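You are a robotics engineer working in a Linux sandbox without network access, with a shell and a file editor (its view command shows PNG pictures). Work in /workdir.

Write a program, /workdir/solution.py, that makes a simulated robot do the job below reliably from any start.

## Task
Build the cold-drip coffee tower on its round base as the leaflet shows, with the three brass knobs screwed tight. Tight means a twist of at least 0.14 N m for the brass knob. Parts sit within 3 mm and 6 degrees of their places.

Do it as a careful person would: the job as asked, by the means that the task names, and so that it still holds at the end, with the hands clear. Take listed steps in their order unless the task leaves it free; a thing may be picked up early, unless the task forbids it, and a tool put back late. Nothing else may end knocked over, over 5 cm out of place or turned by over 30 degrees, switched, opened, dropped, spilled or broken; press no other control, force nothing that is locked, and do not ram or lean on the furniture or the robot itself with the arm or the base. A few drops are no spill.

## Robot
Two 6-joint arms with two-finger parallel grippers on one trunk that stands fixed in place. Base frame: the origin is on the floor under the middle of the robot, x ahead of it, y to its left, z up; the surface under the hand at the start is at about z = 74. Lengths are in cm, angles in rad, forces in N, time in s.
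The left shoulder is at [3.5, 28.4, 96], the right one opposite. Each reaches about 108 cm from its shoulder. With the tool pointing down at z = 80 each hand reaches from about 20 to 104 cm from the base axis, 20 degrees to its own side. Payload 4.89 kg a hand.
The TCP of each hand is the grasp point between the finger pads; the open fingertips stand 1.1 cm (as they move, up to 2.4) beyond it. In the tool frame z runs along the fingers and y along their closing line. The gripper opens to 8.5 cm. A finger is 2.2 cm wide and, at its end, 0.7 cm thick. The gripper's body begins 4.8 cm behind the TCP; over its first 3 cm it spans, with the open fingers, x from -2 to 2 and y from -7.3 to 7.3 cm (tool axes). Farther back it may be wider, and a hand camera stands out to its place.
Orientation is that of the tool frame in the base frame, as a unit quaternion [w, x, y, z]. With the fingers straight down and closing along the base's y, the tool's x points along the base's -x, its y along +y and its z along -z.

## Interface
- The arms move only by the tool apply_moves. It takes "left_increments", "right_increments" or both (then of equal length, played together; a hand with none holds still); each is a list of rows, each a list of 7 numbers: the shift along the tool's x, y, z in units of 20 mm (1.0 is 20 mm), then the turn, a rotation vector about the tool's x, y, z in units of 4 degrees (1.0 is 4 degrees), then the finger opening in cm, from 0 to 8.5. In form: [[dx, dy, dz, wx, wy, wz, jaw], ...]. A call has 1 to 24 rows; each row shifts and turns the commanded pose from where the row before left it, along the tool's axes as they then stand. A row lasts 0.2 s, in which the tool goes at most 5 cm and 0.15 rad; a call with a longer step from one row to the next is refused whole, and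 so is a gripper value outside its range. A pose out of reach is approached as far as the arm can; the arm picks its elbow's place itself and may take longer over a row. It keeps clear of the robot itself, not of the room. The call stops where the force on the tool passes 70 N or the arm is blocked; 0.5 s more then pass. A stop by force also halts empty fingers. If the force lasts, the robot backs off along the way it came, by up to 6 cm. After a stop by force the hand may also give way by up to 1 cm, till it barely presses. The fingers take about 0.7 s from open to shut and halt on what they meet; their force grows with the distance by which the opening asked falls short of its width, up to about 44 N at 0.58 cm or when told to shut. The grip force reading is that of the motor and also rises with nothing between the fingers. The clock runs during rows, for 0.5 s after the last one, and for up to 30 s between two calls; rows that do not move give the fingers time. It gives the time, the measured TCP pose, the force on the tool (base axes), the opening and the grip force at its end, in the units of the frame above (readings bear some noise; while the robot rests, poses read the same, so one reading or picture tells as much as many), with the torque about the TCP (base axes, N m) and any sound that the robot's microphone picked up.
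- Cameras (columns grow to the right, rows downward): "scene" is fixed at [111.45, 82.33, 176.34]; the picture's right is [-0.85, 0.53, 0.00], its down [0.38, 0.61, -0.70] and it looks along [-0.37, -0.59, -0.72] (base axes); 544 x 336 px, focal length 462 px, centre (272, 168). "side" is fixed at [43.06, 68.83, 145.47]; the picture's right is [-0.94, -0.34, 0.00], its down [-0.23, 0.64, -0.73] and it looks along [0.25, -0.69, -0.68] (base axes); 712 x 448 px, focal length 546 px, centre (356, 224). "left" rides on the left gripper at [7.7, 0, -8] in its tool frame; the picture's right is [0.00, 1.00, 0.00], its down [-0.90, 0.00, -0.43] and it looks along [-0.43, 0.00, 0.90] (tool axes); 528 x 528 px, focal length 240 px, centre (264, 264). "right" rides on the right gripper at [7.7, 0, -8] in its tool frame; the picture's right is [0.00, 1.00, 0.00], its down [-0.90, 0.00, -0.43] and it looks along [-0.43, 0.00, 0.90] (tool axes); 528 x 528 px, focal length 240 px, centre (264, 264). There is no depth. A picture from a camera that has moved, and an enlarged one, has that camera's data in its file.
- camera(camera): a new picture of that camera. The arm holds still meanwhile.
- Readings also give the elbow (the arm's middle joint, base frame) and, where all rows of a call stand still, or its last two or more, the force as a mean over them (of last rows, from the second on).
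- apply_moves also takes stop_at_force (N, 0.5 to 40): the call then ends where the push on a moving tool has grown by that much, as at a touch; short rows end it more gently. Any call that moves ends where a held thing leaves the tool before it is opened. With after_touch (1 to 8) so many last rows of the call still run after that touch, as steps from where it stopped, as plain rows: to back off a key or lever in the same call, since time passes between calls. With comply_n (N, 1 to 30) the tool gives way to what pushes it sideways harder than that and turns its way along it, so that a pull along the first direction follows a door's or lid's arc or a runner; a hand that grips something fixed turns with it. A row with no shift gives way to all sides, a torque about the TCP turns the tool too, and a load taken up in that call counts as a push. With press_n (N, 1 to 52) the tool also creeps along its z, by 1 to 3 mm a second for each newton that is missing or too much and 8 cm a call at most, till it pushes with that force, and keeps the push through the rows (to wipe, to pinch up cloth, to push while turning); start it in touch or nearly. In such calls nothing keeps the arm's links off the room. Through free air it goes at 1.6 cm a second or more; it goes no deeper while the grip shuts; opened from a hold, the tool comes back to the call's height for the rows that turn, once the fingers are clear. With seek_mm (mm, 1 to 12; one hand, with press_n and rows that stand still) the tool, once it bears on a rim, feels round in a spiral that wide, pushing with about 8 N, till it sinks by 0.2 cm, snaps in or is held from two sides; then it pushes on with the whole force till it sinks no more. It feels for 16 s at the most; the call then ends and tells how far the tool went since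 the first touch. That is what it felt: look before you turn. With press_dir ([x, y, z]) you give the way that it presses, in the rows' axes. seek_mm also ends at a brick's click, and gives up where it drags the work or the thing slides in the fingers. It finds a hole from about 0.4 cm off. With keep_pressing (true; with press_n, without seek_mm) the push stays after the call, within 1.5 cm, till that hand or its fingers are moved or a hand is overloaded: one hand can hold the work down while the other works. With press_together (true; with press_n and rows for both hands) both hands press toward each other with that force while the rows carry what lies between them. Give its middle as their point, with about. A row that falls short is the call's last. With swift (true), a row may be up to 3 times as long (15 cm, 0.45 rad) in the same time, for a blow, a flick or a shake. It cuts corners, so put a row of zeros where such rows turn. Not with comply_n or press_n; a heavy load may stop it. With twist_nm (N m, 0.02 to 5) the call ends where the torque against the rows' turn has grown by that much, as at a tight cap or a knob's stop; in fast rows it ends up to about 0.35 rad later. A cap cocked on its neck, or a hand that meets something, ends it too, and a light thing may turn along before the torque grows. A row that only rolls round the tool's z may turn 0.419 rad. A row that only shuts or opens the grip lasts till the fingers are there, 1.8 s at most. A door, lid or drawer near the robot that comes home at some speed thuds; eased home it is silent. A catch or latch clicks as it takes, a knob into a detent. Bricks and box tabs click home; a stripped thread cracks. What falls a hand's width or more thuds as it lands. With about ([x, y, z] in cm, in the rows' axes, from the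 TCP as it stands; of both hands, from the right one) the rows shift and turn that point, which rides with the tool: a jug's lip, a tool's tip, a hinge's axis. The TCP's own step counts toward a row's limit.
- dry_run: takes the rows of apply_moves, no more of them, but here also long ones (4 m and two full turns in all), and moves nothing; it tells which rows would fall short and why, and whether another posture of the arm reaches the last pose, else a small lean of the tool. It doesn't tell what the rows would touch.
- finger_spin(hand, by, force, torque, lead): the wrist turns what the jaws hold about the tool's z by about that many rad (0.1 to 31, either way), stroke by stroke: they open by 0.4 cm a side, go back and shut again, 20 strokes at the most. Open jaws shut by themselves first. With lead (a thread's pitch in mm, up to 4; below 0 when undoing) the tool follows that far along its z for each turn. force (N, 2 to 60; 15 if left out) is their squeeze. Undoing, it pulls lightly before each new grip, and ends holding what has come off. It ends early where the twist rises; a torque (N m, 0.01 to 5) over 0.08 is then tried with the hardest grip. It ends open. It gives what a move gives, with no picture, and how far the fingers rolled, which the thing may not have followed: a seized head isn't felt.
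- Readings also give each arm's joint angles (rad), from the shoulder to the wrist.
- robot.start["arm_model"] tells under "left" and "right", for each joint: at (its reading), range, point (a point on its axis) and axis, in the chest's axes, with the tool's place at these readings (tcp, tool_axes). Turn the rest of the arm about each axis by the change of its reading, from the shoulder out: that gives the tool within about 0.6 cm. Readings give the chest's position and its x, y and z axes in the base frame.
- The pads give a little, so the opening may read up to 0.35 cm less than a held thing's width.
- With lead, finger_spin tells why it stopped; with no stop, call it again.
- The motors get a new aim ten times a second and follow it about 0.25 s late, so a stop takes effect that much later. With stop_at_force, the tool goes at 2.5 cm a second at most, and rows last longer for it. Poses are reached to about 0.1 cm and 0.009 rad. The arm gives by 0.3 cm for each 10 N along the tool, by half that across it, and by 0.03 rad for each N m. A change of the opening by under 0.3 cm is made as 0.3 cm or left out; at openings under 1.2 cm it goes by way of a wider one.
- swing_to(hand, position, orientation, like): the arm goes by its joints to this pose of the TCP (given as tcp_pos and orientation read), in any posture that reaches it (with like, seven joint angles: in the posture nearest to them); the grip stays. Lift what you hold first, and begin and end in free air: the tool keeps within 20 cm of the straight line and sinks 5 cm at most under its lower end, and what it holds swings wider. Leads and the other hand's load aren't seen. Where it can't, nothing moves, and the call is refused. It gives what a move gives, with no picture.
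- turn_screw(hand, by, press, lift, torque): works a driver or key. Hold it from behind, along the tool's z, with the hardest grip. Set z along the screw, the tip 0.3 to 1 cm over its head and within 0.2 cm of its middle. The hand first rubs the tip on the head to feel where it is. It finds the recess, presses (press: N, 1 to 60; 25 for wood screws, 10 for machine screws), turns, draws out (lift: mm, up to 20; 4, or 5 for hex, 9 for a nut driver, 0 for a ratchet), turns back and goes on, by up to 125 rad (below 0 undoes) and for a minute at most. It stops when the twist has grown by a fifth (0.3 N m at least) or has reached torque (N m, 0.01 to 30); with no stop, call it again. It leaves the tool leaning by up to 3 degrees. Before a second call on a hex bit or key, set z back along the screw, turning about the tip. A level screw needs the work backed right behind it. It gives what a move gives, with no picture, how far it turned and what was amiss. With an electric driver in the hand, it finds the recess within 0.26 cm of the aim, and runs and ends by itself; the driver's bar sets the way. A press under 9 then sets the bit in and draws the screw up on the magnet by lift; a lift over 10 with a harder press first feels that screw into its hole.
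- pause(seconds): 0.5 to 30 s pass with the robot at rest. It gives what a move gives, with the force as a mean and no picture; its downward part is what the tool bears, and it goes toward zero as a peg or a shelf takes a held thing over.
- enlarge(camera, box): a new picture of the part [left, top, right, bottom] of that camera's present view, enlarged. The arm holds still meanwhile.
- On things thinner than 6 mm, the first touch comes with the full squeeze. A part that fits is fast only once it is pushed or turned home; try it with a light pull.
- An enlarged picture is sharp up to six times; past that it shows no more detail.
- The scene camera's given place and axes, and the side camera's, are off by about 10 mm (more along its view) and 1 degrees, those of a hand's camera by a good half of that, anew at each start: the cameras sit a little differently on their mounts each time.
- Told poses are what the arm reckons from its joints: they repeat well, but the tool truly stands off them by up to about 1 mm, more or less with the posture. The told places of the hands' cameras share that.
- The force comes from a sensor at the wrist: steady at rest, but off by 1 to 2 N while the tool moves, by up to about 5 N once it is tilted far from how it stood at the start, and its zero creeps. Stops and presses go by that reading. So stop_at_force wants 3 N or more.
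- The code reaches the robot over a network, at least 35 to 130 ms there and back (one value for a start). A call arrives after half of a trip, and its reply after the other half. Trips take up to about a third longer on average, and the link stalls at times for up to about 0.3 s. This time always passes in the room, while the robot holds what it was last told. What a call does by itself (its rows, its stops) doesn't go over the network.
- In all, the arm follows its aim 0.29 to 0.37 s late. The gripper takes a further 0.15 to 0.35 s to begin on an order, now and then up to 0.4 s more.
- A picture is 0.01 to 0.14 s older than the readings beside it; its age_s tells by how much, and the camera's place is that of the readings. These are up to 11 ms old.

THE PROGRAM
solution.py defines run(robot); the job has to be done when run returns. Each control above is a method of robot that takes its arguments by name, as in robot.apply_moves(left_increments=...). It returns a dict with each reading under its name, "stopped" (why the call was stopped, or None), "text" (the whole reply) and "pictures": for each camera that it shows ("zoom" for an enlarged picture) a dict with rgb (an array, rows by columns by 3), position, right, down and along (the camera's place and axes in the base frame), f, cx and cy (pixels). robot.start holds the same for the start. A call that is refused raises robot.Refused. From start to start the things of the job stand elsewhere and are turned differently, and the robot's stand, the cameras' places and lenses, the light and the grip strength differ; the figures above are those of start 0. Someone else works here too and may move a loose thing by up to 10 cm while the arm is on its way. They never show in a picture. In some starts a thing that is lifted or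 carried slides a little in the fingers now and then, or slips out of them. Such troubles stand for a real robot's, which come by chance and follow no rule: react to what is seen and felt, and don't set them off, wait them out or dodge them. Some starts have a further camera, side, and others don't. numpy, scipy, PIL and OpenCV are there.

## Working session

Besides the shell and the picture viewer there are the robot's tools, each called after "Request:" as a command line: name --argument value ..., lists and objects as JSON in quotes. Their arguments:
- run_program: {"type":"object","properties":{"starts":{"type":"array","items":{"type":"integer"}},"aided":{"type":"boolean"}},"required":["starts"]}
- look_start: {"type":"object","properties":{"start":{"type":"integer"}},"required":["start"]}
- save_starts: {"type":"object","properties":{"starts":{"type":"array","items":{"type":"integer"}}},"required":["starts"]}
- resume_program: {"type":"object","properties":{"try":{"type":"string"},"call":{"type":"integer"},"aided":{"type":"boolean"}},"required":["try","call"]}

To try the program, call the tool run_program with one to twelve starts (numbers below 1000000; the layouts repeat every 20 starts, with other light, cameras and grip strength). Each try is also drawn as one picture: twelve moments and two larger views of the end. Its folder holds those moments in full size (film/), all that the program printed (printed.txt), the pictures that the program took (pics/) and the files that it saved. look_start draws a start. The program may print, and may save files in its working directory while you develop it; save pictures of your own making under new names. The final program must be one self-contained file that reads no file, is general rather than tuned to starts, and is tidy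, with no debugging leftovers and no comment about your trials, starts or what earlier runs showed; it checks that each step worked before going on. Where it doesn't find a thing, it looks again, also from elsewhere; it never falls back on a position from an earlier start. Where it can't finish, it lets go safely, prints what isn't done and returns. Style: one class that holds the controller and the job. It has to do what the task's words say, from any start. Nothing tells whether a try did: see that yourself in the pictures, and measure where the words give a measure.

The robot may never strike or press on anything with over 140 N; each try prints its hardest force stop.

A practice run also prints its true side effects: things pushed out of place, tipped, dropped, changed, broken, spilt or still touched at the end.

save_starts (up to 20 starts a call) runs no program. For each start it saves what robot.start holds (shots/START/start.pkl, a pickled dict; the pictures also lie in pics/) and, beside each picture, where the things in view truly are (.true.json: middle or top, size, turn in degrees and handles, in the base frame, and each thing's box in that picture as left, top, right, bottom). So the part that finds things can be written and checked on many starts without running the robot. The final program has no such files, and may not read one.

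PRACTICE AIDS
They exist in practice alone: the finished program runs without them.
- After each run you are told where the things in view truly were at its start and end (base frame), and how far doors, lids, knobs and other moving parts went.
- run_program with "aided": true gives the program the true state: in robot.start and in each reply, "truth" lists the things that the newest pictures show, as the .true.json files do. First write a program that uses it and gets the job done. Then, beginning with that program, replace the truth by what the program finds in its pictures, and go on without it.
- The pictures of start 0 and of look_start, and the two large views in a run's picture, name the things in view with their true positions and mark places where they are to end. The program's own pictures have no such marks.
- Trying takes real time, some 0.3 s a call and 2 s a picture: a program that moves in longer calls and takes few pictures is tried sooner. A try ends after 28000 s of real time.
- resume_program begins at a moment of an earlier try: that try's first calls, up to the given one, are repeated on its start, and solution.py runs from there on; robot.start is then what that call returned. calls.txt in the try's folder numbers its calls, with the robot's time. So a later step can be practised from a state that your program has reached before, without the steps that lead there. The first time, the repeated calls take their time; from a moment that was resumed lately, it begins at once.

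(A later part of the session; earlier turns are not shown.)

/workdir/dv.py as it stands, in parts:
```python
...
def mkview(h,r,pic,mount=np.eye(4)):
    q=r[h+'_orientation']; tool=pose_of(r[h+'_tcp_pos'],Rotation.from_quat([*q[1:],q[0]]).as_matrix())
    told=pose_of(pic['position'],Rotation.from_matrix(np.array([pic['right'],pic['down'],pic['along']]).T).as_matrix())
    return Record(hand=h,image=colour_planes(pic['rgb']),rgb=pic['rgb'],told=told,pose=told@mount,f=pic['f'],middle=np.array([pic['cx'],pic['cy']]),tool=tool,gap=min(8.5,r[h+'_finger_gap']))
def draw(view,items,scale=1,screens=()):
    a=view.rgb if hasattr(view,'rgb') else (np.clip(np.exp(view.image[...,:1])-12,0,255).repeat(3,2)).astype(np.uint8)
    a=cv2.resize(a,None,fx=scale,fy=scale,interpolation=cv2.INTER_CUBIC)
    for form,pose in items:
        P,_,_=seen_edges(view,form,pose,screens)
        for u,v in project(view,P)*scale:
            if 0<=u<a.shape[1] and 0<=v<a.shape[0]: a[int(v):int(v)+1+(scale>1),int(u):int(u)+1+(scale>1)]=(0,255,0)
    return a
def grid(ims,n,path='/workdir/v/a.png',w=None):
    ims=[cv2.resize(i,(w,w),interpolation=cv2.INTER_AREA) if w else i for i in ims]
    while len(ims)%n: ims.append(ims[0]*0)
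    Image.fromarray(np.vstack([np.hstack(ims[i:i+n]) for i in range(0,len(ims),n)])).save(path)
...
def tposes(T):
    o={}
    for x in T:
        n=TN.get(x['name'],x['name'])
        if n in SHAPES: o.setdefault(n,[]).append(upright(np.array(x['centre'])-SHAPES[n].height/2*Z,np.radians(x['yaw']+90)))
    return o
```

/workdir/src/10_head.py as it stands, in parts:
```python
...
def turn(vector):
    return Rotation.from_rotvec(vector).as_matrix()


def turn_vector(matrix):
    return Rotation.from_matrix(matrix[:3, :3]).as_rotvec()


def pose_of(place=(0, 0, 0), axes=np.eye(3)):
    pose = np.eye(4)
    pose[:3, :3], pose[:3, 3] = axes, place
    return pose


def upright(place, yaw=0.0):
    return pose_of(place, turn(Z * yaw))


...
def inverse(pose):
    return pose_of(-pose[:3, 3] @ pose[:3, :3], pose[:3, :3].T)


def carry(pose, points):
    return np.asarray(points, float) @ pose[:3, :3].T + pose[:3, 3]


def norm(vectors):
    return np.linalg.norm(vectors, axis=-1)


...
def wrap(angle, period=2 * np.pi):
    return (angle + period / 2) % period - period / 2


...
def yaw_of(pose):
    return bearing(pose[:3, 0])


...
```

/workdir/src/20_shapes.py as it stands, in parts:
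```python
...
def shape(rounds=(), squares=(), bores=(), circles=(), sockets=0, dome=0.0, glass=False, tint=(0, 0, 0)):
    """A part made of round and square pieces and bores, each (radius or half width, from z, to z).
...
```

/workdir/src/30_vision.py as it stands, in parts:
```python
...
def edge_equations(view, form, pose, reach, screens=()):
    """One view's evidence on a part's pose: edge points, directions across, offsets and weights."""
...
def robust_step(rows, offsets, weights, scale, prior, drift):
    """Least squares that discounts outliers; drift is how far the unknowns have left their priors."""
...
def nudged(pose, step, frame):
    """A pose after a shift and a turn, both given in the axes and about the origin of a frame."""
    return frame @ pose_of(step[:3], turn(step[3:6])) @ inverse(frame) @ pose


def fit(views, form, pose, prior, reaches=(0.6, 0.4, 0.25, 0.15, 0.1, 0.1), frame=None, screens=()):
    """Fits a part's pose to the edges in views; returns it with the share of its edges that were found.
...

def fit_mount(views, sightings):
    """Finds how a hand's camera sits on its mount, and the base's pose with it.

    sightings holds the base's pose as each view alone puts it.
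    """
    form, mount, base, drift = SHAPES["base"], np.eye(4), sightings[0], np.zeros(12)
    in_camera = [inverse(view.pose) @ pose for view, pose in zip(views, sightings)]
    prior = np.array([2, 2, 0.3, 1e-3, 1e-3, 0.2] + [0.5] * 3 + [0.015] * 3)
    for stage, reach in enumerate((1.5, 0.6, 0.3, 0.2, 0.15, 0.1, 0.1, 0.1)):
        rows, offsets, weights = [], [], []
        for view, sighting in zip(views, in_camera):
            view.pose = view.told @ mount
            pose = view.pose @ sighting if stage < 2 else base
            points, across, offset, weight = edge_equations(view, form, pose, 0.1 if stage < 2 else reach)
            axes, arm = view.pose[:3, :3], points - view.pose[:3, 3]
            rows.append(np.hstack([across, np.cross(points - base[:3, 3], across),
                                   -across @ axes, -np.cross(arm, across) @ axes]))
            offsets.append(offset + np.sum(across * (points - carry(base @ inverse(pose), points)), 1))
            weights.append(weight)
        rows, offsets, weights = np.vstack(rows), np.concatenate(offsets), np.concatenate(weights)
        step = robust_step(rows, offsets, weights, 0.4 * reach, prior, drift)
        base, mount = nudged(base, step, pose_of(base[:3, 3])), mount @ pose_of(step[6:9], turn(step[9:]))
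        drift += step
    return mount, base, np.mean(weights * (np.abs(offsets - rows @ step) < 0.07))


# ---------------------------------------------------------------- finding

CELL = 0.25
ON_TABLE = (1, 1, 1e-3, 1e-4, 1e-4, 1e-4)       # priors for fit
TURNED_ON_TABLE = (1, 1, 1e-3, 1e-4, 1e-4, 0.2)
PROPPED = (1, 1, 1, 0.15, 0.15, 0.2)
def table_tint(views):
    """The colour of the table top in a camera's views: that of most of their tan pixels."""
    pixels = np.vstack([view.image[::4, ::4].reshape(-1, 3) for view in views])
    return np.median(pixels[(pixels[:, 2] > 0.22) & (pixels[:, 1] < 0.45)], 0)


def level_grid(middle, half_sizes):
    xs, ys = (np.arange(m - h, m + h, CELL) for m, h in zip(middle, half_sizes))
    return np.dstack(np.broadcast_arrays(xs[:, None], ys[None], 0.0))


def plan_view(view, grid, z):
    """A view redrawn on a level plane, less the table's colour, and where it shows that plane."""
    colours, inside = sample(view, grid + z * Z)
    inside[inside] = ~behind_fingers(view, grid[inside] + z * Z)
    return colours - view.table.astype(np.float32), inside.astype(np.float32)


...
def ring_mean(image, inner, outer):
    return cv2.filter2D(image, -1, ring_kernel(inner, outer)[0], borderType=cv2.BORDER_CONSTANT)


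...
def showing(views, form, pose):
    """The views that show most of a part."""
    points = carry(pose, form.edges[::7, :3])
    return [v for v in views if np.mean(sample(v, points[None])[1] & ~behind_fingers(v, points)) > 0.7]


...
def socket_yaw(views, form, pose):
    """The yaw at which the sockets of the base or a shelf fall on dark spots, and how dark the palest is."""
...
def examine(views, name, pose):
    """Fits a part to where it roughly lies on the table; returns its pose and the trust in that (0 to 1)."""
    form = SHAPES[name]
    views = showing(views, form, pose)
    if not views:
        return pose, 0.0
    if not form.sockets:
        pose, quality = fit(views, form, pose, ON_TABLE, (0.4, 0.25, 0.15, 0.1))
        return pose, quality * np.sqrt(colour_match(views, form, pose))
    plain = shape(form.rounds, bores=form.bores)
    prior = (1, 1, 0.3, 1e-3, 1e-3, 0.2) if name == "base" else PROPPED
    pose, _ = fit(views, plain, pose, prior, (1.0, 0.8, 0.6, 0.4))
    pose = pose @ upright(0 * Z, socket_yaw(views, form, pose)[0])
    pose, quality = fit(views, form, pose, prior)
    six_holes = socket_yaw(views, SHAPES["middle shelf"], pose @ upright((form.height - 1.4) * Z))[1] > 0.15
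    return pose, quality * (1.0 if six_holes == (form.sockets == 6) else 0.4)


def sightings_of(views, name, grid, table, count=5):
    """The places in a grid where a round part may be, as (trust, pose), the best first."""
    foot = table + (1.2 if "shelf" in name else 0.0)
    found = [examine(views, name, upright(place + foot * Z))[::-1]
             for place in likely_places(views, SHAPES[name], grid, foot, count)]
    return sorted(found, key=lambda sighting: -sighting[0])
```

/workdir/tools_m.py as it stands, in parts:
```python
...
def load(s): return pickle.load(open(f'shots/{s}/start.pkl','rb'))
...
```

```bash
cd /workdir && cat > t1.py <<'E'
from dv import *
G=level_grid((72,-5),(36,72))
f='runs/009_start21/sv.pkl'
T,sv,cal=pickle.load(open(f,'rb')); TP=tposes(T)
S=[mkview(*c) for c in sv]
h='left'
tt=table_tint([v for v in S if v.hand==h])
for v in S: v.table=tt
c=sightings_of([v for v in S if v.hand==h],'base',G,74,3); B=c[0][1]
print(B[:3,3],yaw_of(B),TP['base'][0][:3,3],yaw_of(TP['base'][0]))
ims=[]
for v in [mkview(*c) for c in cal if c[0]==h]:
    v.table=tt; tr,p=sightings_of([v],'base',level_grid(B[:2,3],(13,13)),74,1)[0]
    print(tr,p[:3,3],yaw_of(p)); ims.append(draw(v,[(SHAPES['base'],p)]))
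grid(ims,3,w=400)
E
python3 t1.py
```

```text
[66.26 -2.86 75.13] 1.8565396956336067 [66.4 -1.9 74. ] -0.22689280275926288
0.51148481745233 [65.71 -1.8  74.6 ] 0.6808155131689957
0.8909686588511477 [65.76 -2.36 75.05] 1.8618341294345657
0.9405417540005042 [66.98 -2.43 75.1 ] 1.8652137344094166
0.9557661352531162 [66.18 -2.64 75.13] 1.8642057063075612
0.8776014536987735 [65.98 -2.67 74.88] 1.8640360126614397
```

View /workdir/v/a.png

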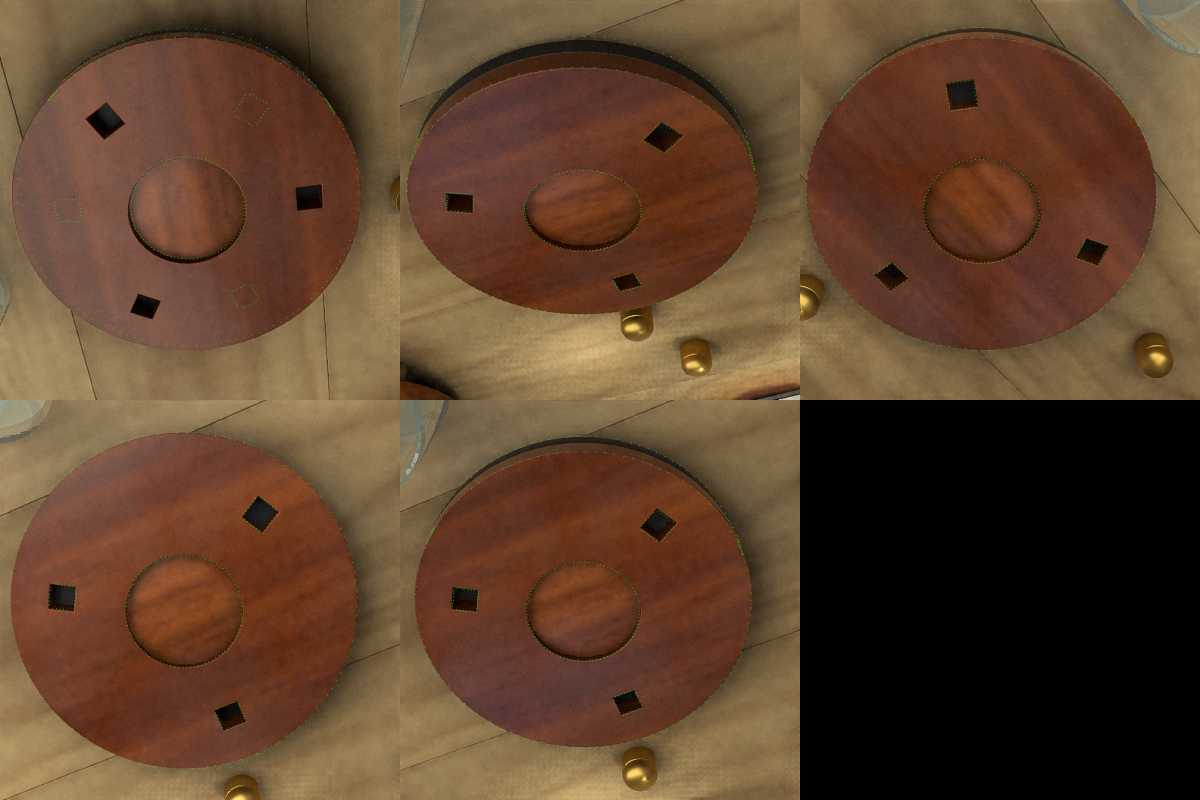

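```bash
cd /workdir && python3 - <<'E'
s=open('src/30_vision.py').read()
old=s[s.index("    plain = shape(form.rounds, bores=form.bores)"):s.index("    six_holes =")]
new='''    plain = shape(form.rounds, bores=form.bores)
    prior = (1, 1, 0.6, 1e-3, 1e-3, 0.2) if name == "base" else PROPPED
    pose, quality = fit(views, plain, pose, prior, (1.0, 0.8, 0.6, 0.4, 0.3))
    for _ in range(2):
        pose = pose @ upright(0 * Z, socket_yaw(views, form, pose)[0])
        pose, quality = fit(views, form, pose, prior, (0.6, 0.4, 0.25, 0.15, 0.1))
'''
s=s.replace(old,new)
open('src/30_vision.py','w').write(s)
E
cat > t_det.py <<'E'
from dv import *
import sys
out={}
G=level_grid((72,-5),(36,72))
for f in sorted(glob.glob('runs/00[89]_*/sv.pkl')):
    T,sv,cal=pickle.load(open(f,'rb')); TP=tposes(T); out[f]={}
    S=[mkview(*c) for c in sv]
    tt={h:table_tint([v for v in S if v.hand==h]) for h in HANDS}
    for v in S: v.table=tt[v.hand]
    t=time.time(); msg=''
    for h in HANDS:
        c=sightings_of([v for v in S if v.hand==h],'base',G,74,3); B=c[0][1]
        V=[mkview(*c) for c in cal if c[0]==h]; si=[];trs=[]
        for v in V:
            v.table=tt[h]; tr,p=sightings_of([v],'base',level_grid(B[:2,3],(13,13)),74,1)[0]; trs.append(tr)
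            si.append(upright([*p[:2,3],p[2,3]],yaw_of(B)+wrap(yaw_of(p)-yaw_of(B),2*np.pi/3)))
        m,base,q=fit_mount(V,si); out[f][h]=m
        msg+=' %s %s %.2f e%s q%.2f'%(h[0],np.array([x[0] for x in c]),min(trs),base[:3,3]-TP['base'][0][:3,3],q)
    print(f[9:17],msg,'%.1fs'%(time.time()-t))
pickle.dump(out,open('v/mounts.pkl','wb'))
E
python3 t_det.py
```

```text
start0/s  l [0.73 0.21 0.  ] 0.91 e[-0.01  0.02  0.09] q0.91 r [0.5  0.21 0.16] 0.84 e[-0.    0.05 -0.14] q0.88 3.2s
start105  l [0.7  0.21 0.15] 0.88 e[ 0.14 -0.07  0.1 ] q0.91 r [0.84 0.26 0.17] 0.89 e[ 0.04 -0.01 -0.14] q0.92 3.3s
start126  l [0.7  0.21 0.15] 0.89 e[-0.03  0.03 -0.09] q0.89 r [0.58 0.22 0.09] 0.90 e[-0.02  0.05  0.04] q0.90 3.2s
start147  l [0.55 0.13 0.1 ] 0.79 e[0.   0.06 0.03] q0.85 r [0.48 0.18 0.1 ] 0.89 e[0.05 0.07 0.11] q0.91 3.0s
start168  l [0.62 0.17 0.15] 0.82 e[ 0.03  0.07 -0.04] q0.89 r [0.52 0.17 0.  ] 0.27 e[-0.01  0.16  1.45] q0.66 3.0s
start189  l [0.71 0.2  0.11] 0.88 e[-0.06 -0.07 -0.06] q0.91 r [0.67 0.18 0.11] 0.86 e[-0.06 -0.04 -0.05] q0.90 3.2s
start21/  l [0.75 0.15 0.1 ] 0.89 e[0.04 0.02 0.21] q0.90 r [0.53 0.18 0.12] 0.81 e[-0.06  0.09 -0.09] q0.86 3.3s
start210  l [0.75 0.19 0.16] 0.89 e[-0.09 -0.13  0.08] q0.91 r [0.56 0.25 0.17] 0.84 e[-0.01 -0.05 -0.07] q0.88 3.2s
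start231  l [0.6  0.2  0.19] 0.86 e[ 0.05  0.04 -0.07] q0.90 r [0.68 0.17 0.16] 0.87 e[0.03 0.03 0.07] q0.90 3.3s
start252  l [0.62 0.18 0.18] 0.87 e[-0.03 -0.07 -0.05] q0.89 r [0.53 0.24 0.19] 0.87 e[ 0.04 -0.07 -0.06] q0.89 3.1s
start42/  l [0.65 0.22 0.15] 0.87 e[-0.01  0.    0.06] q0.87 r [0.67 0.2  0.13] 0.90 e[-0.01  0.02 -0.08] q0.91 3.1s
start63/  l [0.61 0.26 0.12] 0.86 e[0.08 0.02 0.21] q0.84 r [0.65 0.2  0.  ] 0.88 e[0.01 0.15 0.27] q0.92 3.1s
start84/  l [0.39 0.24 0.22] 0.89 e[-0.12 -0.07 -0.11] q0.89 r [0.69 0.15 0.12] 0.85 e[-0.13 -0.02 -0.06] q0.88 3.3s
```

```bash
cd /workdir && sed -i "s/009_start21/009_start168/; s/^h='left'/h='right'/" t1.py && python3 t1.py
```

```text
[76.63 -4.8  75.69] 2.0300784604028372 [76.6 -5.2 74. ] -0.06981317007977318
0.9226875834824665 [76.66 -4.91 75.73] -0.06846150192512174
0.27100579745964626 [76.19 -5.07 74.11] 0.04828543091152046
0.9219981546663588 [76.46 -5.11 75.71] -0.06663162811143417
0.9526777626166562 [76.79 -4.8  75.73] 2.026424450841991
0.8983211287590717 [76.6  -4.91 75.71] 2.025377941118772
```

View /workdir/v/a.png

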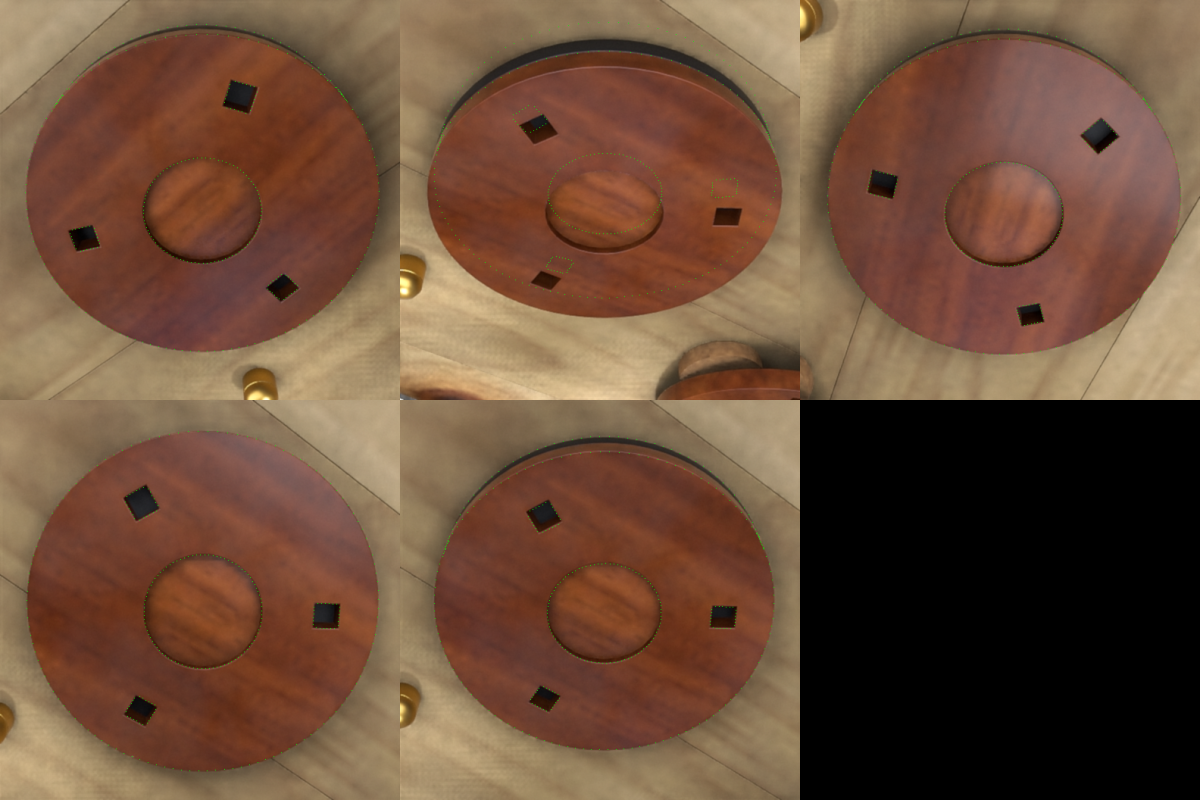

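```bash
cd /workdir && python3 - <<'E'
s=open('src/30_vision.py').read()
old=s[s.index("def fit_mount"):s.index("# ---------------------------------------------------------------- finding")]
s=s.replace(old,'')
s+='''

def fit_mount(views, rough):
    """Finds how a hand's camera sits on its mount from views all round the base, whose pose is roughly known.

    Returns the mount, the base's pose and the share of its edges that they explain.
    """
    form, mount, drift, sighted = SHAPES["base"], np.eye(4), np.zeros(12), []
    base = upright([*rough[:2, 3], TABLE], yaw_of(rough))
    for view in views:
        for trust, pose in sightings_of([view], "base", level_grid(rough[:2, 3], (13, 13)), rough[2, 3], 1):
            if trust > 0.55:
                pose = upright(pose[:3, 3], yaw_of(base) + wrap(yaw_of(pose) - yaw_of(base), 2 * np.pi / 3))
                sighted.append((view, inverse(view.pose) @ pose))
    if len(sighted) < 4:
        return mount, base, 0.0
    prior = np.array([2, 2, 0.08, 1e-3, 1e-3, 0.2] + [0.7] * 3 + [0.015] * 3)
    for stage, reach in enumerate((1.5, 0.6, 0.3, 0.2, 0.15, 0.1, 0.1, 0.1)):
        rows, offsets, weights = [], [], []
        for view, sighting in sighted:
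            view.pose = view.told @ mount
            pose = view.pose @ sighting if stage < 3 else base
            points, across, offset, weight = edge_equations(view, form, pose, 0.1 if stage < 3 else reach)
            axes, arm = view.pose[:3, :3], points - view.pose[:3, 3]
            rows.append(np.hstack([across, np.cross(points - base[:3, 3], across),
                                   -across @ axes, -np.cross(arm, across) @ axes]))
            offsets.append(offset + np.sum(across * (points - carry(base @ inverse(pose), points)), 1))
            weights.append(weight)
        rows, offsets, weights = np.vstack(rows), np.concatenate(offsets), np.concatenate(weights)
        step = robust_step(rows, offsets, weights, 0.4 * reach, prior, drift)
        base, mount = nudged(base, step, pose_of(base[:3, 3])), mount @ pose_of(step[6:9], turn(step[9:]))
        drift += step
    return mount, base, np.mean(weights * (np.abs(offsets - rows @ step) < 0.07))
'''
s=s.replace('CELL = 0.25\n','TABLE = 74.0\nCELL = 0.25\n')
open('src/30_vision.py','w').write(s)
E
cat > t_det.py <<'E'
from dv import *
import sys
out={}
G=level_grid((72,-5),(36,72))
for f in sorted(glob.glob('runs/00[89]_*/sv.pkl')):
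    T,sv,cal=pickle.load(open(f,'rb')); TP=tposes(T); out[f]={}
    S=[mkview(*c) for c in sv]
    tt={h:table_tint([v for v in S if v.hand==h]) for h in HANDS}
    for v in S: v.table=tt[v.hand]
    t=time.time(); msg=''
    for h in HANDS:
        c=sightings_of([v for v in S if v.hand==h],'base',G,74,3); B=c[0][1]
        V=[mkview(*c) for c in cal if c[0]==h]
        for v in V: v.table=tt[h]
        V+=showing([v for v in S if v.hand==h],SHAPES['base'],B)
        m,base,q=fit_mount(V,B); out[f][h]=m
        msg+=' %s e%s q%.2f m%s %s'%(h[0],base[:3,3]-TP['base'][0][:3,3],q,m[:3,3],(turn_vector(m)*1000).round())
    print(f[9:17],msg,'%.1fs'%(time.time()-t))
pickle.dump(out,open('v/mounts.pkl','wb'))
E
python3 t_det.py
```

```text
start0/s  l e[-0.01  0.03  0.06] q0.87 m[-0.25  0.09  0.04] [ -0.   5. -11.] r e[ 0.    0.05 -0.06] q0.82 m[-0.15 -0.31 -0.4 ] [-11.  -2.  -2.] 3.6s
start105  l e[ 0.14 -0.07  0.09] q0.87 m[-0.13  0.21 -0.79] [ 2. -1. -4.] r e[ 0.04 -0.01 -0.1 ] q0.91 m[-0.11  0.17 -0.28] [-7. -3. -2.] 3.6s
start126  l e[-0.04  0.03 -0.04] q0.85 m[-0.15 -0.3  -0.43] [-3.  6. -1.] r e[-0.03  0.05  0.  ] q0.83 m[-0.15 -0.28  0.87] [-1. -4.  2.] 3.7s
start147  l e[-0.    0.07 -0.02] q0.85 m[ 0.13 -0.02  0.49] [-4.  1.  6.] r e[ 0.04  0.06 -0.02] q0.83 m[ 0.28 -0.62  1.24] [-2. -0.  6.] 3.4s
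start168  l e[ 0.04  0.06 -0.03] q0.82 m[-0.09 -0.04  0.1 ] [6. 6. 2.] r e[-0.    0.16  0.04] q0.81 m[-0.18 -0.43  1.51] [ 8.  1. -7.] 3.4s
start189  l e[-0.05 -0.07 -0.04] q0.87 m[ 0.3  -0.46 -0.52] [-4. -2. -6.] r e[-0.07 -0.04 -0.04] q0.87 m[-0.44 -0.01 -0.22] [-3. 12. -9.] 3.5s
start21/  l e[0.03 0.02 0.09] q0.89 m[ 0.46 -0.69  0.94] [-5.  9.  3.] r e[-0.06  0.09 -0.05] q0.79 m[ 0.11 -0.13  0.15] [-4.  6. -4.] 3.7s
start210  l e[-0.1  -0.13  0.02] q0.89 m[ 0.15 -0.34  0.3 ] [-10.   9. -13.] r e[-0.01 -0.05 -0.05] q0.81 m[-0.38  0.54  0.63] [-1.  1.  6.] 3.6s
start231  l e[ 0.05  0.04 -0.04] q0.80 m[-0.29 -0.56 -0.59] [ 6. -3.  4.] r e[0.03 0.03 0.03] q0.86 m[0.08 0.35 0.4 ] [-4.  4. -6.] 2.7s
start252  l e[-0.03 -0.07 -0.04] q0.83 m[-0.45  0.11  0.22] [ 4. -3. -5.] r e[ 0.04 -0.07 -0.05] q0.79 m[-0.19  0.08  0.02] [ 2. -1. -4.] 2.3s
start42/  l e[-0.01  0.01 -0.  ] q0.85 m[0.2 0.1 0.1] [ -2.  -6. -11.] r e[-0.01  0.02 -0.05] q0.87 m[0.15 0.82 0.12] [-14.  -1.   7.] 2.3s
start63/  l e[ 0.08  0.03 -0.02] q0.84 m[-0.05  0.62  0.81] [13. -8.  6.] r e[0.   0.15 0.13] q0.84 m[0.19 0.12 0.62] [-2.  6. -3.] 2.3s
start84/  l e[-0.11 -0.07 -0.06] q0.86 m[-0.46 -0.02 -0.48] [-6.  3. -8.] r e[-0.13 -0.02 -0.07] q0.83 m[-0.01  0.29  1.02] [ 4. -2.  3.] 2.5s
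```

```bash
cd /workdir && cat > t_all.py <<'E'
from dv import *
import sys
M=pickle.load(open('v/mounts.pkl','rb'))
G=level_grid((72,-5),(36,72))
names=sys.argv[1].split(',')
for f in sorted(M):
    T,sv,cal=pickle.load(open(f,'rb')); TP=tposes(T)
    S=[mkview(*c,M[f][c[0]]) for c in sv]
    tt={h:table_tint([v for v in S if v.hand==h]) for h in HANDS}
    for v in S: v.table=tt[v.hand]
    t=time.time(); msg=''
    for n in names:
        c=sightings_of(S,n,G,74,6)
        def who(p):
            d,k=min((norm(p[:2,3]-q[:2,3]),k) for k in TP for q in TP[k])
            return ('OK%.1f'%d if k==n else k[:4]) if d<2 else '?'
        msg+=' |'+n[:4]+' '+' '.join('%.2f%s'%(a,who(p)) for a,p in c[:(4 if n=='knob' or len(names)<3 else 2)])
    print(f[14:17],msg,'%.1fs'%(time.time()-t))
E
python3 t_all.py "coaster,funnel,basket,shower disk,flask lid,knob"; python3 t_all.py "carafe,brew cylinder,flask,middle shelf,top shelf"
```

```text
0/s  |coas 0.41OK0.0 0.10? |funn 0.47OK0.1 0.22bask |bask 0.52OK0.1 0.14funn |show 0.54OK0.1 0.18brew |flas 0.44? 0.25base |knob 0.58? 0.55? 0.38? 0.16shor 4.9s
105  |coas 0.37OK0.1 0.15? |funn 0.55OK0.0 0.24flas |bask 0.63OK0.0 0.19flas |show 0.69OK0.1 0.16brew |flas 0.65? 0.34base |knob 0.59? 0.48? 0.45? 0.27flas 3.7s
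126  |coas 0.44OK0.0 0.15? |funn 0.48OK0.1 0.20bask |bask 0.60OK0.0 0.15brew |show 0.70OK0.0 0.20cara |flas 0.25base 0.20? |knob 0.61? 0.60? 0.43? 0.22flas 5.0s
147  |coas 0.24OK0.1 0.14? |funn 0.46OK0.1 0.27bask |bask 0.61OK0.1 0.15brew |show 0.64OK0.1 0.22cara |flas 0.50? 0.22base |knob 0.57? 0.56? 0.51? 0.14? 3.2s
168  |coas 0.13? 0.11? |funn 0.48OK0.2 0.26bask |bask 0.55OK0.1 0.13brew |show 0.61OK0.1 0.16funn |flas 0.49? 0.19base |knob 0.51? 0.46? 0.25? 0.21? 3.4s
189  |coas 0.49OK0.1 0.15? |funn 0.52OK0.1 0.20? |bask 0.55OK0.0 0.15brew |show 0.60OK0.1 0.16? |flas 0.62? 0.23base |knob 0.60? 0.29? 0.25? 0.19? 3.2s
21/  |coas 0.40OK0.1 0.14? |funn 0.47OK0.0 0.17flas |bask 0.39OK0.1 0.17brew |show 0.59OK0.0 0.33cara |flas 0.41? 0.24base |knob 0.44? 0.43? 0.34? 0.30flas 3.4s
210  |coas 0.51OK0.1 0.12? |funn 0.50OK0.1 0.16? |bask 0.46OK0.1 0.20flas |show 0.80OK0.1 0.16? |flas 0.76? 0.22base |knob 0.65? 0.57? 0.55? 0.26flas 3.5s
231  |coas 0.22OK0.1 0.13? |funn 0.44OK0.1 0.21bask |bask 0.57OK0.1 0.13brew |show 0.70OK0.0 0.15brew |flas 0.47? 0.23base |knob 0.52? 0.52? 0.46? 0.24? 3.5s
252  |coas 0.57OK0.1 0.10? |funn 0.49OK0.1 0.27bask |bask 0.56OK0.1 0.14brew |show 0.83OK0.1 0.15funn |flas 0.46? 0.21base |knob 0.58? 0.57? 0.50? 0.16? 3.4s
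42/  |coas 0.56OK0.0 0.15? |funn 0.47OK0.0 0.29bask |bask 0.57OK0.0 0.13funn |show 0.62OK0.0 0.16flas |flas 0.46? 0.21base |knob 0.43? 0.38? 0.34? 0.30? 3.7s
63/  |coas 0.44OK0.2 0.17? |funn 0.50OK0.1 0.15flas |bask 0.69OK0.1 0.11brew |show 0.61OK0.2 0.18brew |flas 0.63? 0.23base |knob 0.54? 0.50? 0.49? 0.17? 3.6s
84/  |coas 0.74OK0.2 0.14? |funn 0.41OK0.2 0.20bask |bask 0.47OK0.2 0.15funn |show 0.52OK0.1 0.23? |flas 0.55? 0.26base |knob 0.62? 0.46? 0.34? 0.20? 3.6s
0/s  |cara 0.39OK0.0 0.20brew |brew 0.35OK0.0 0.17cara |flas 0.17OK0.3 0.17cara |midd 0.58OK0.2 0.19top  |top  0.55OK0.1 0.24midd 4.8s
105  |cara 0.56OK0.0 0.27flas |brew 0.46OK0.0 0.22flas |flas 0.52OK0.0 0.18cara |midd 0.69OK0.2 0.26top  |top  0.75OK0.1 0.27midd 4.2s
126  |cara 0.62OK0.1 0.20brew |brew 0.43OK0.1 0.18cara |flas 0.47OK0.0 0.18cara |midd 0.52OK0.1 0.24top  |top  0.71OK0.1 0.21midd 5.0s
147  |cara 0.53OK0.1 0.17brew |brew 0.38OK0.1 0.16cara |flas 0.42OK0.0 0.20cara |midd 0.48OK0.2 0.25top  |top  0.72OK0.1 0.21base 4.7s
168  |cara 0.39OK0.1 0.18flas |brew 0.34OK0.1 0.17cara |flas 0.36OK0.1 0.17cara |midd 0.21top  0.13OK0.1 |top  0.62OK0.3 0.34midd 4.6s
189  |cara 0.38OK0.1 0.17brew |brew 0.41OK0.1 0.13cara |flas 0.37OK0.1 0.18brew |midd 0.67OK0.1 0.21top  |top  0.60OK0.1 0.27midd 4.1s
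21/  |cara 0.49OK0.1 0.25flas |brew 0.38OK0.1 0.18cara |flas 0.43OK0.1 0.18brew |midd 0.78OK0.1 0.21top  |top  0.60OK0.2 0.32midd 4.4s
210  |cara 0.47OK0.1 0.24flas |brew 0.34OK0.1 0.17cara |flas 0.48OK0.2 0.18cara |midd 0.65OK0.2 0.22top  |top  0.64OK0.1 0.28midd 4.4s
231  |cara 0.36OK0.1 0.14flas |brew 0.37OK0.2 0.13cara |flas 0.40OK0.1 0.14cara |midd 0.72OK0.0 0.21top  |top  0.61OK0.2 0.29midd 4.4s
252  |cara 0.20brew 0.19OK0.2 |brew 0.39OK0.1 0.12flas |flas 0.38OK0.2 0.13brew |midd 0.57OK0.2 0.23top  |top  0.66OK0.1 0.24midd 4.8s
42/  |cara 0.48OK0.1 0.15flas |brew 0.31OK0.1 0.17cara |flas 0.40OK0.1 0.18cara |midd 0.58OK0.2 0.21top  |top  0.62OK0.2 0.25midd 4.4s
63/  |cara 0.33OK0.1 0.19brew |brew 0.38OK0.1 0.12cara |flas 0.16cara 0.13brew |midd 0.75OK0.1 0.25top  |top  0.71OK0.1 0.29midd 4.2s
84/  |cara 0.48OK0.2 0.16brew |brew 0.31OK0.1 0.18cara |flas 0.39OK0.2 0.19cara |midd 0.66OK0.2 0.17top  |top  0.53OK0.4 0.27midd 4.6s
```

```bash
cd /workdir && cat > t2.py <<'E'
from dv import *
import sys
ims=[]
for s in sys.argv[1:]:
    f=glob.glob('runs/00[89]_start%s/sv.pkl'%s)[-1]
    T,sv,cal=pickle.load(open(f,'rb'))
    sv=sorted(sv,key=lambda c:c[2]['position'][1])
    ims+=[c[2]['rgb'][::-1,::-1] for c in sv[::-1]]
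grid(ims,5,w=360)
E
python3 t2.py 168 126 63 252
```

```text
(no output)
```

View /workdir/v/a.png

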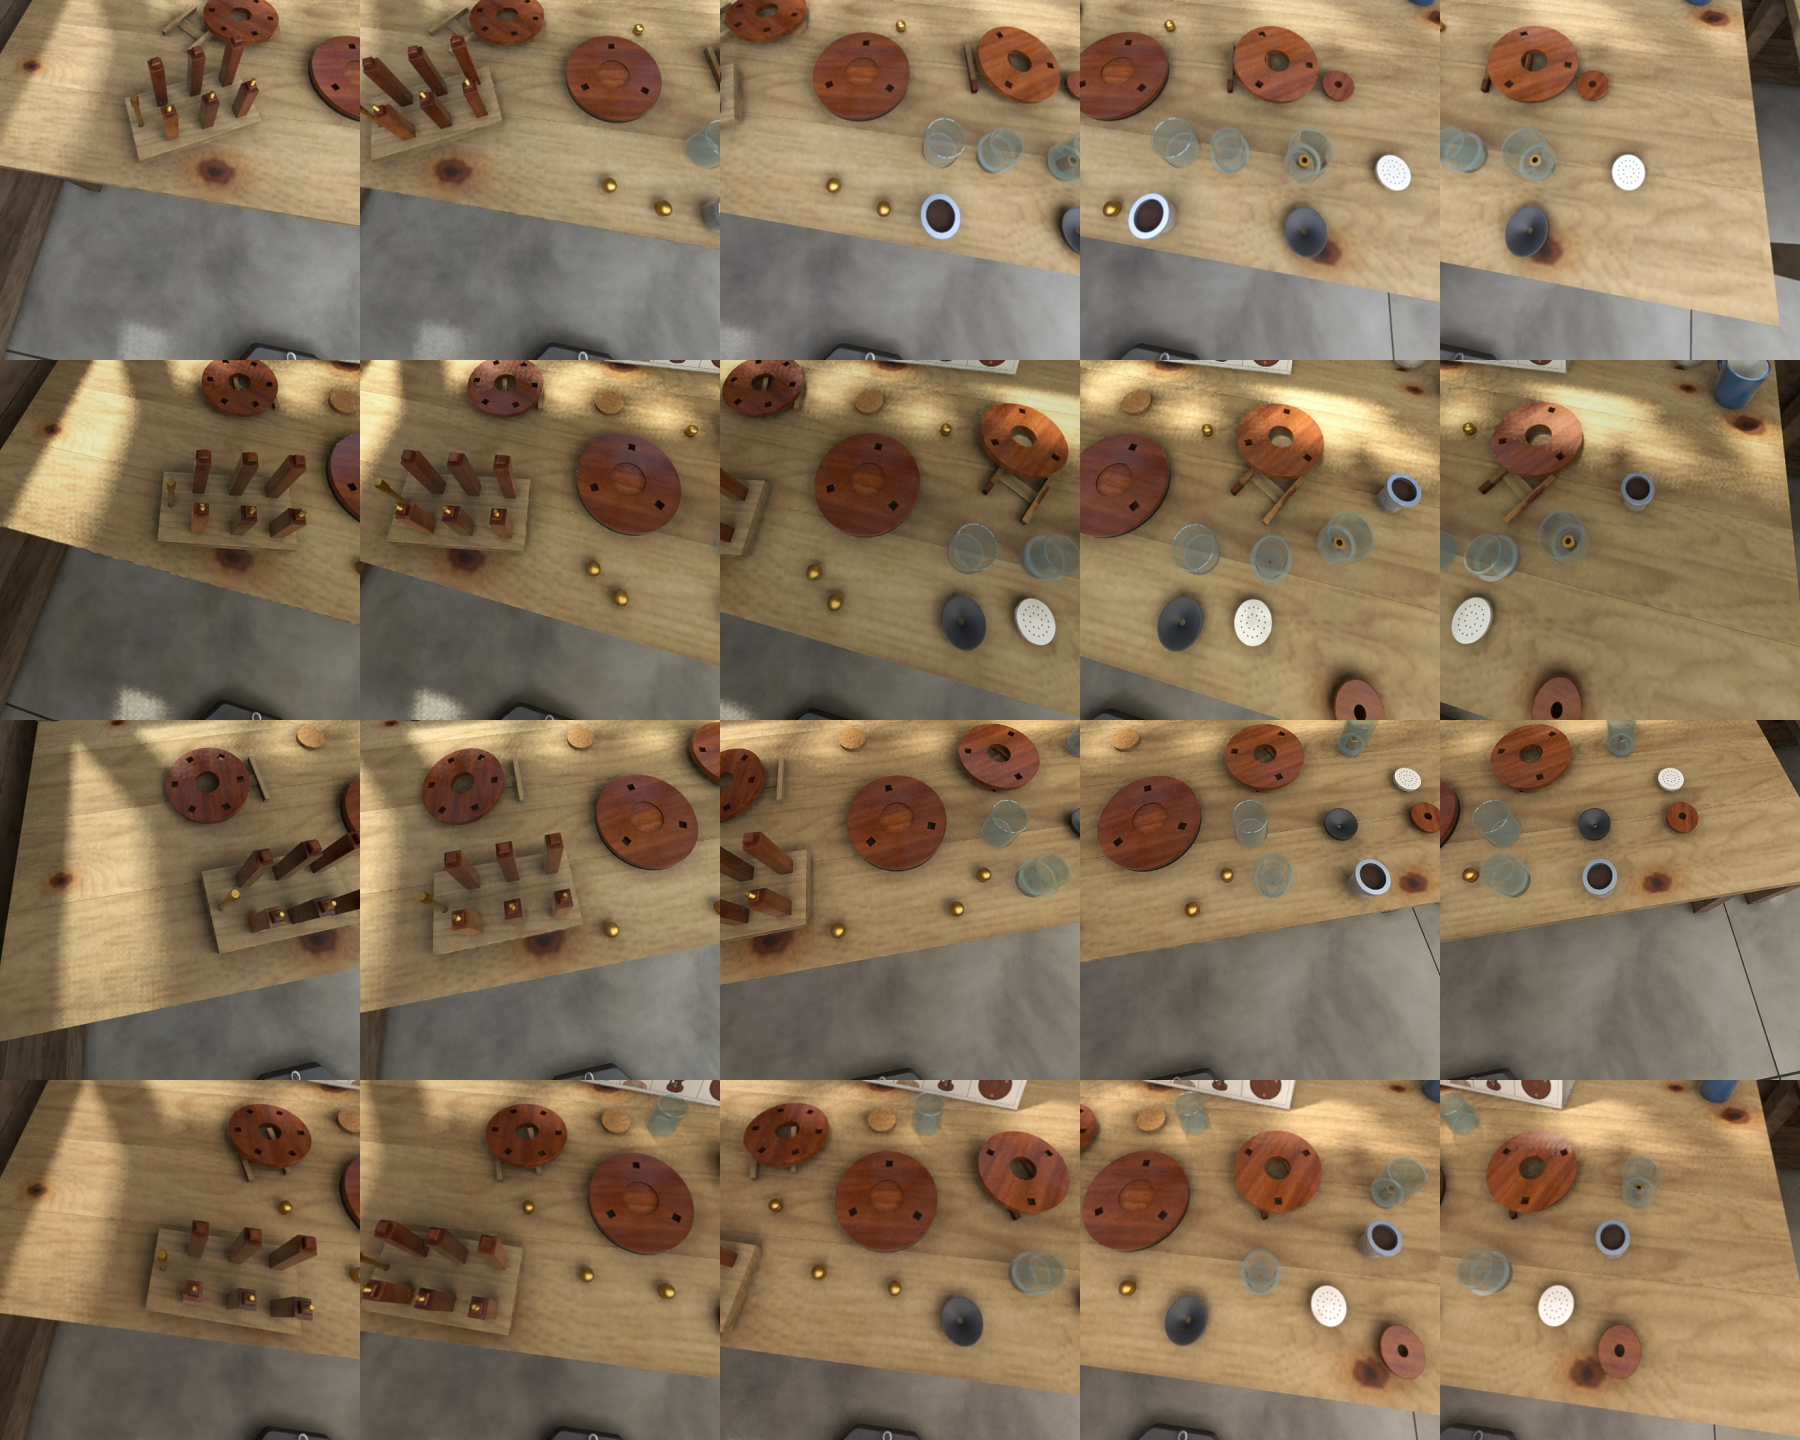

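```bash
cd /workdir && cat > t3.py <<'E'
from dv import *
import sys
M=pickle.load(open('v/mounts.pkl','rb'))
ims=[]
def post_map(views, grid):
    form=SHAPES['long post']; total=0; seen=0; worst=1
    for view in views:
        ws=[];ins=1
        for z in (79,82,85.5):
            colours,inside=plan_view(view,grid,z)
            ws.append(np.clip(colours[...,1]/0.3,0,1)*np.clip(-colours[...,0]/0.25,0,1)); ins=ins*inside
        w=ring_mean(np.min(ws,0),0,0.8)
        worst=np.minimum(worst,np.where(ins>0,w,1)); seen=seen+ins
    hull=(worst*(seen>=2)).astype(np.float32)
    return hull, hull-ring_mean(hull,2.2,3.8)*1.5
for f in sorted(M)[:12]:
    T,sv,cal=pickle.load(open(f,'rb')); TP=tposes(T)
    S=[mkview(*c,M[f][c[0]]) for c in sv]
    tt={h:table_tint([v for v in S if v.hand==h]) for h in HANDS}
    for v in S: v.table=tt[v.hand]
    G=level_grid(TP['base'][0][:2,3]+[-3,18],(32,32))
    hull,sc=post_map(S,G)
    im=(np.dstack([np.clip(sc,0,1),hull*0.6,hull*0.6])*255).astype(np.uint8)
    for p in TP['long post']+TP['short post']:
        i,j=((p[:2,3]-G[0,0,:2])/CELL).round().astype(int); im[i,j]=(0,255,0)
    ims.append(im[::-1,::-1])
grid(ims,4,w=320)
E
python3 t3.py
```

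```text
(no output)
```

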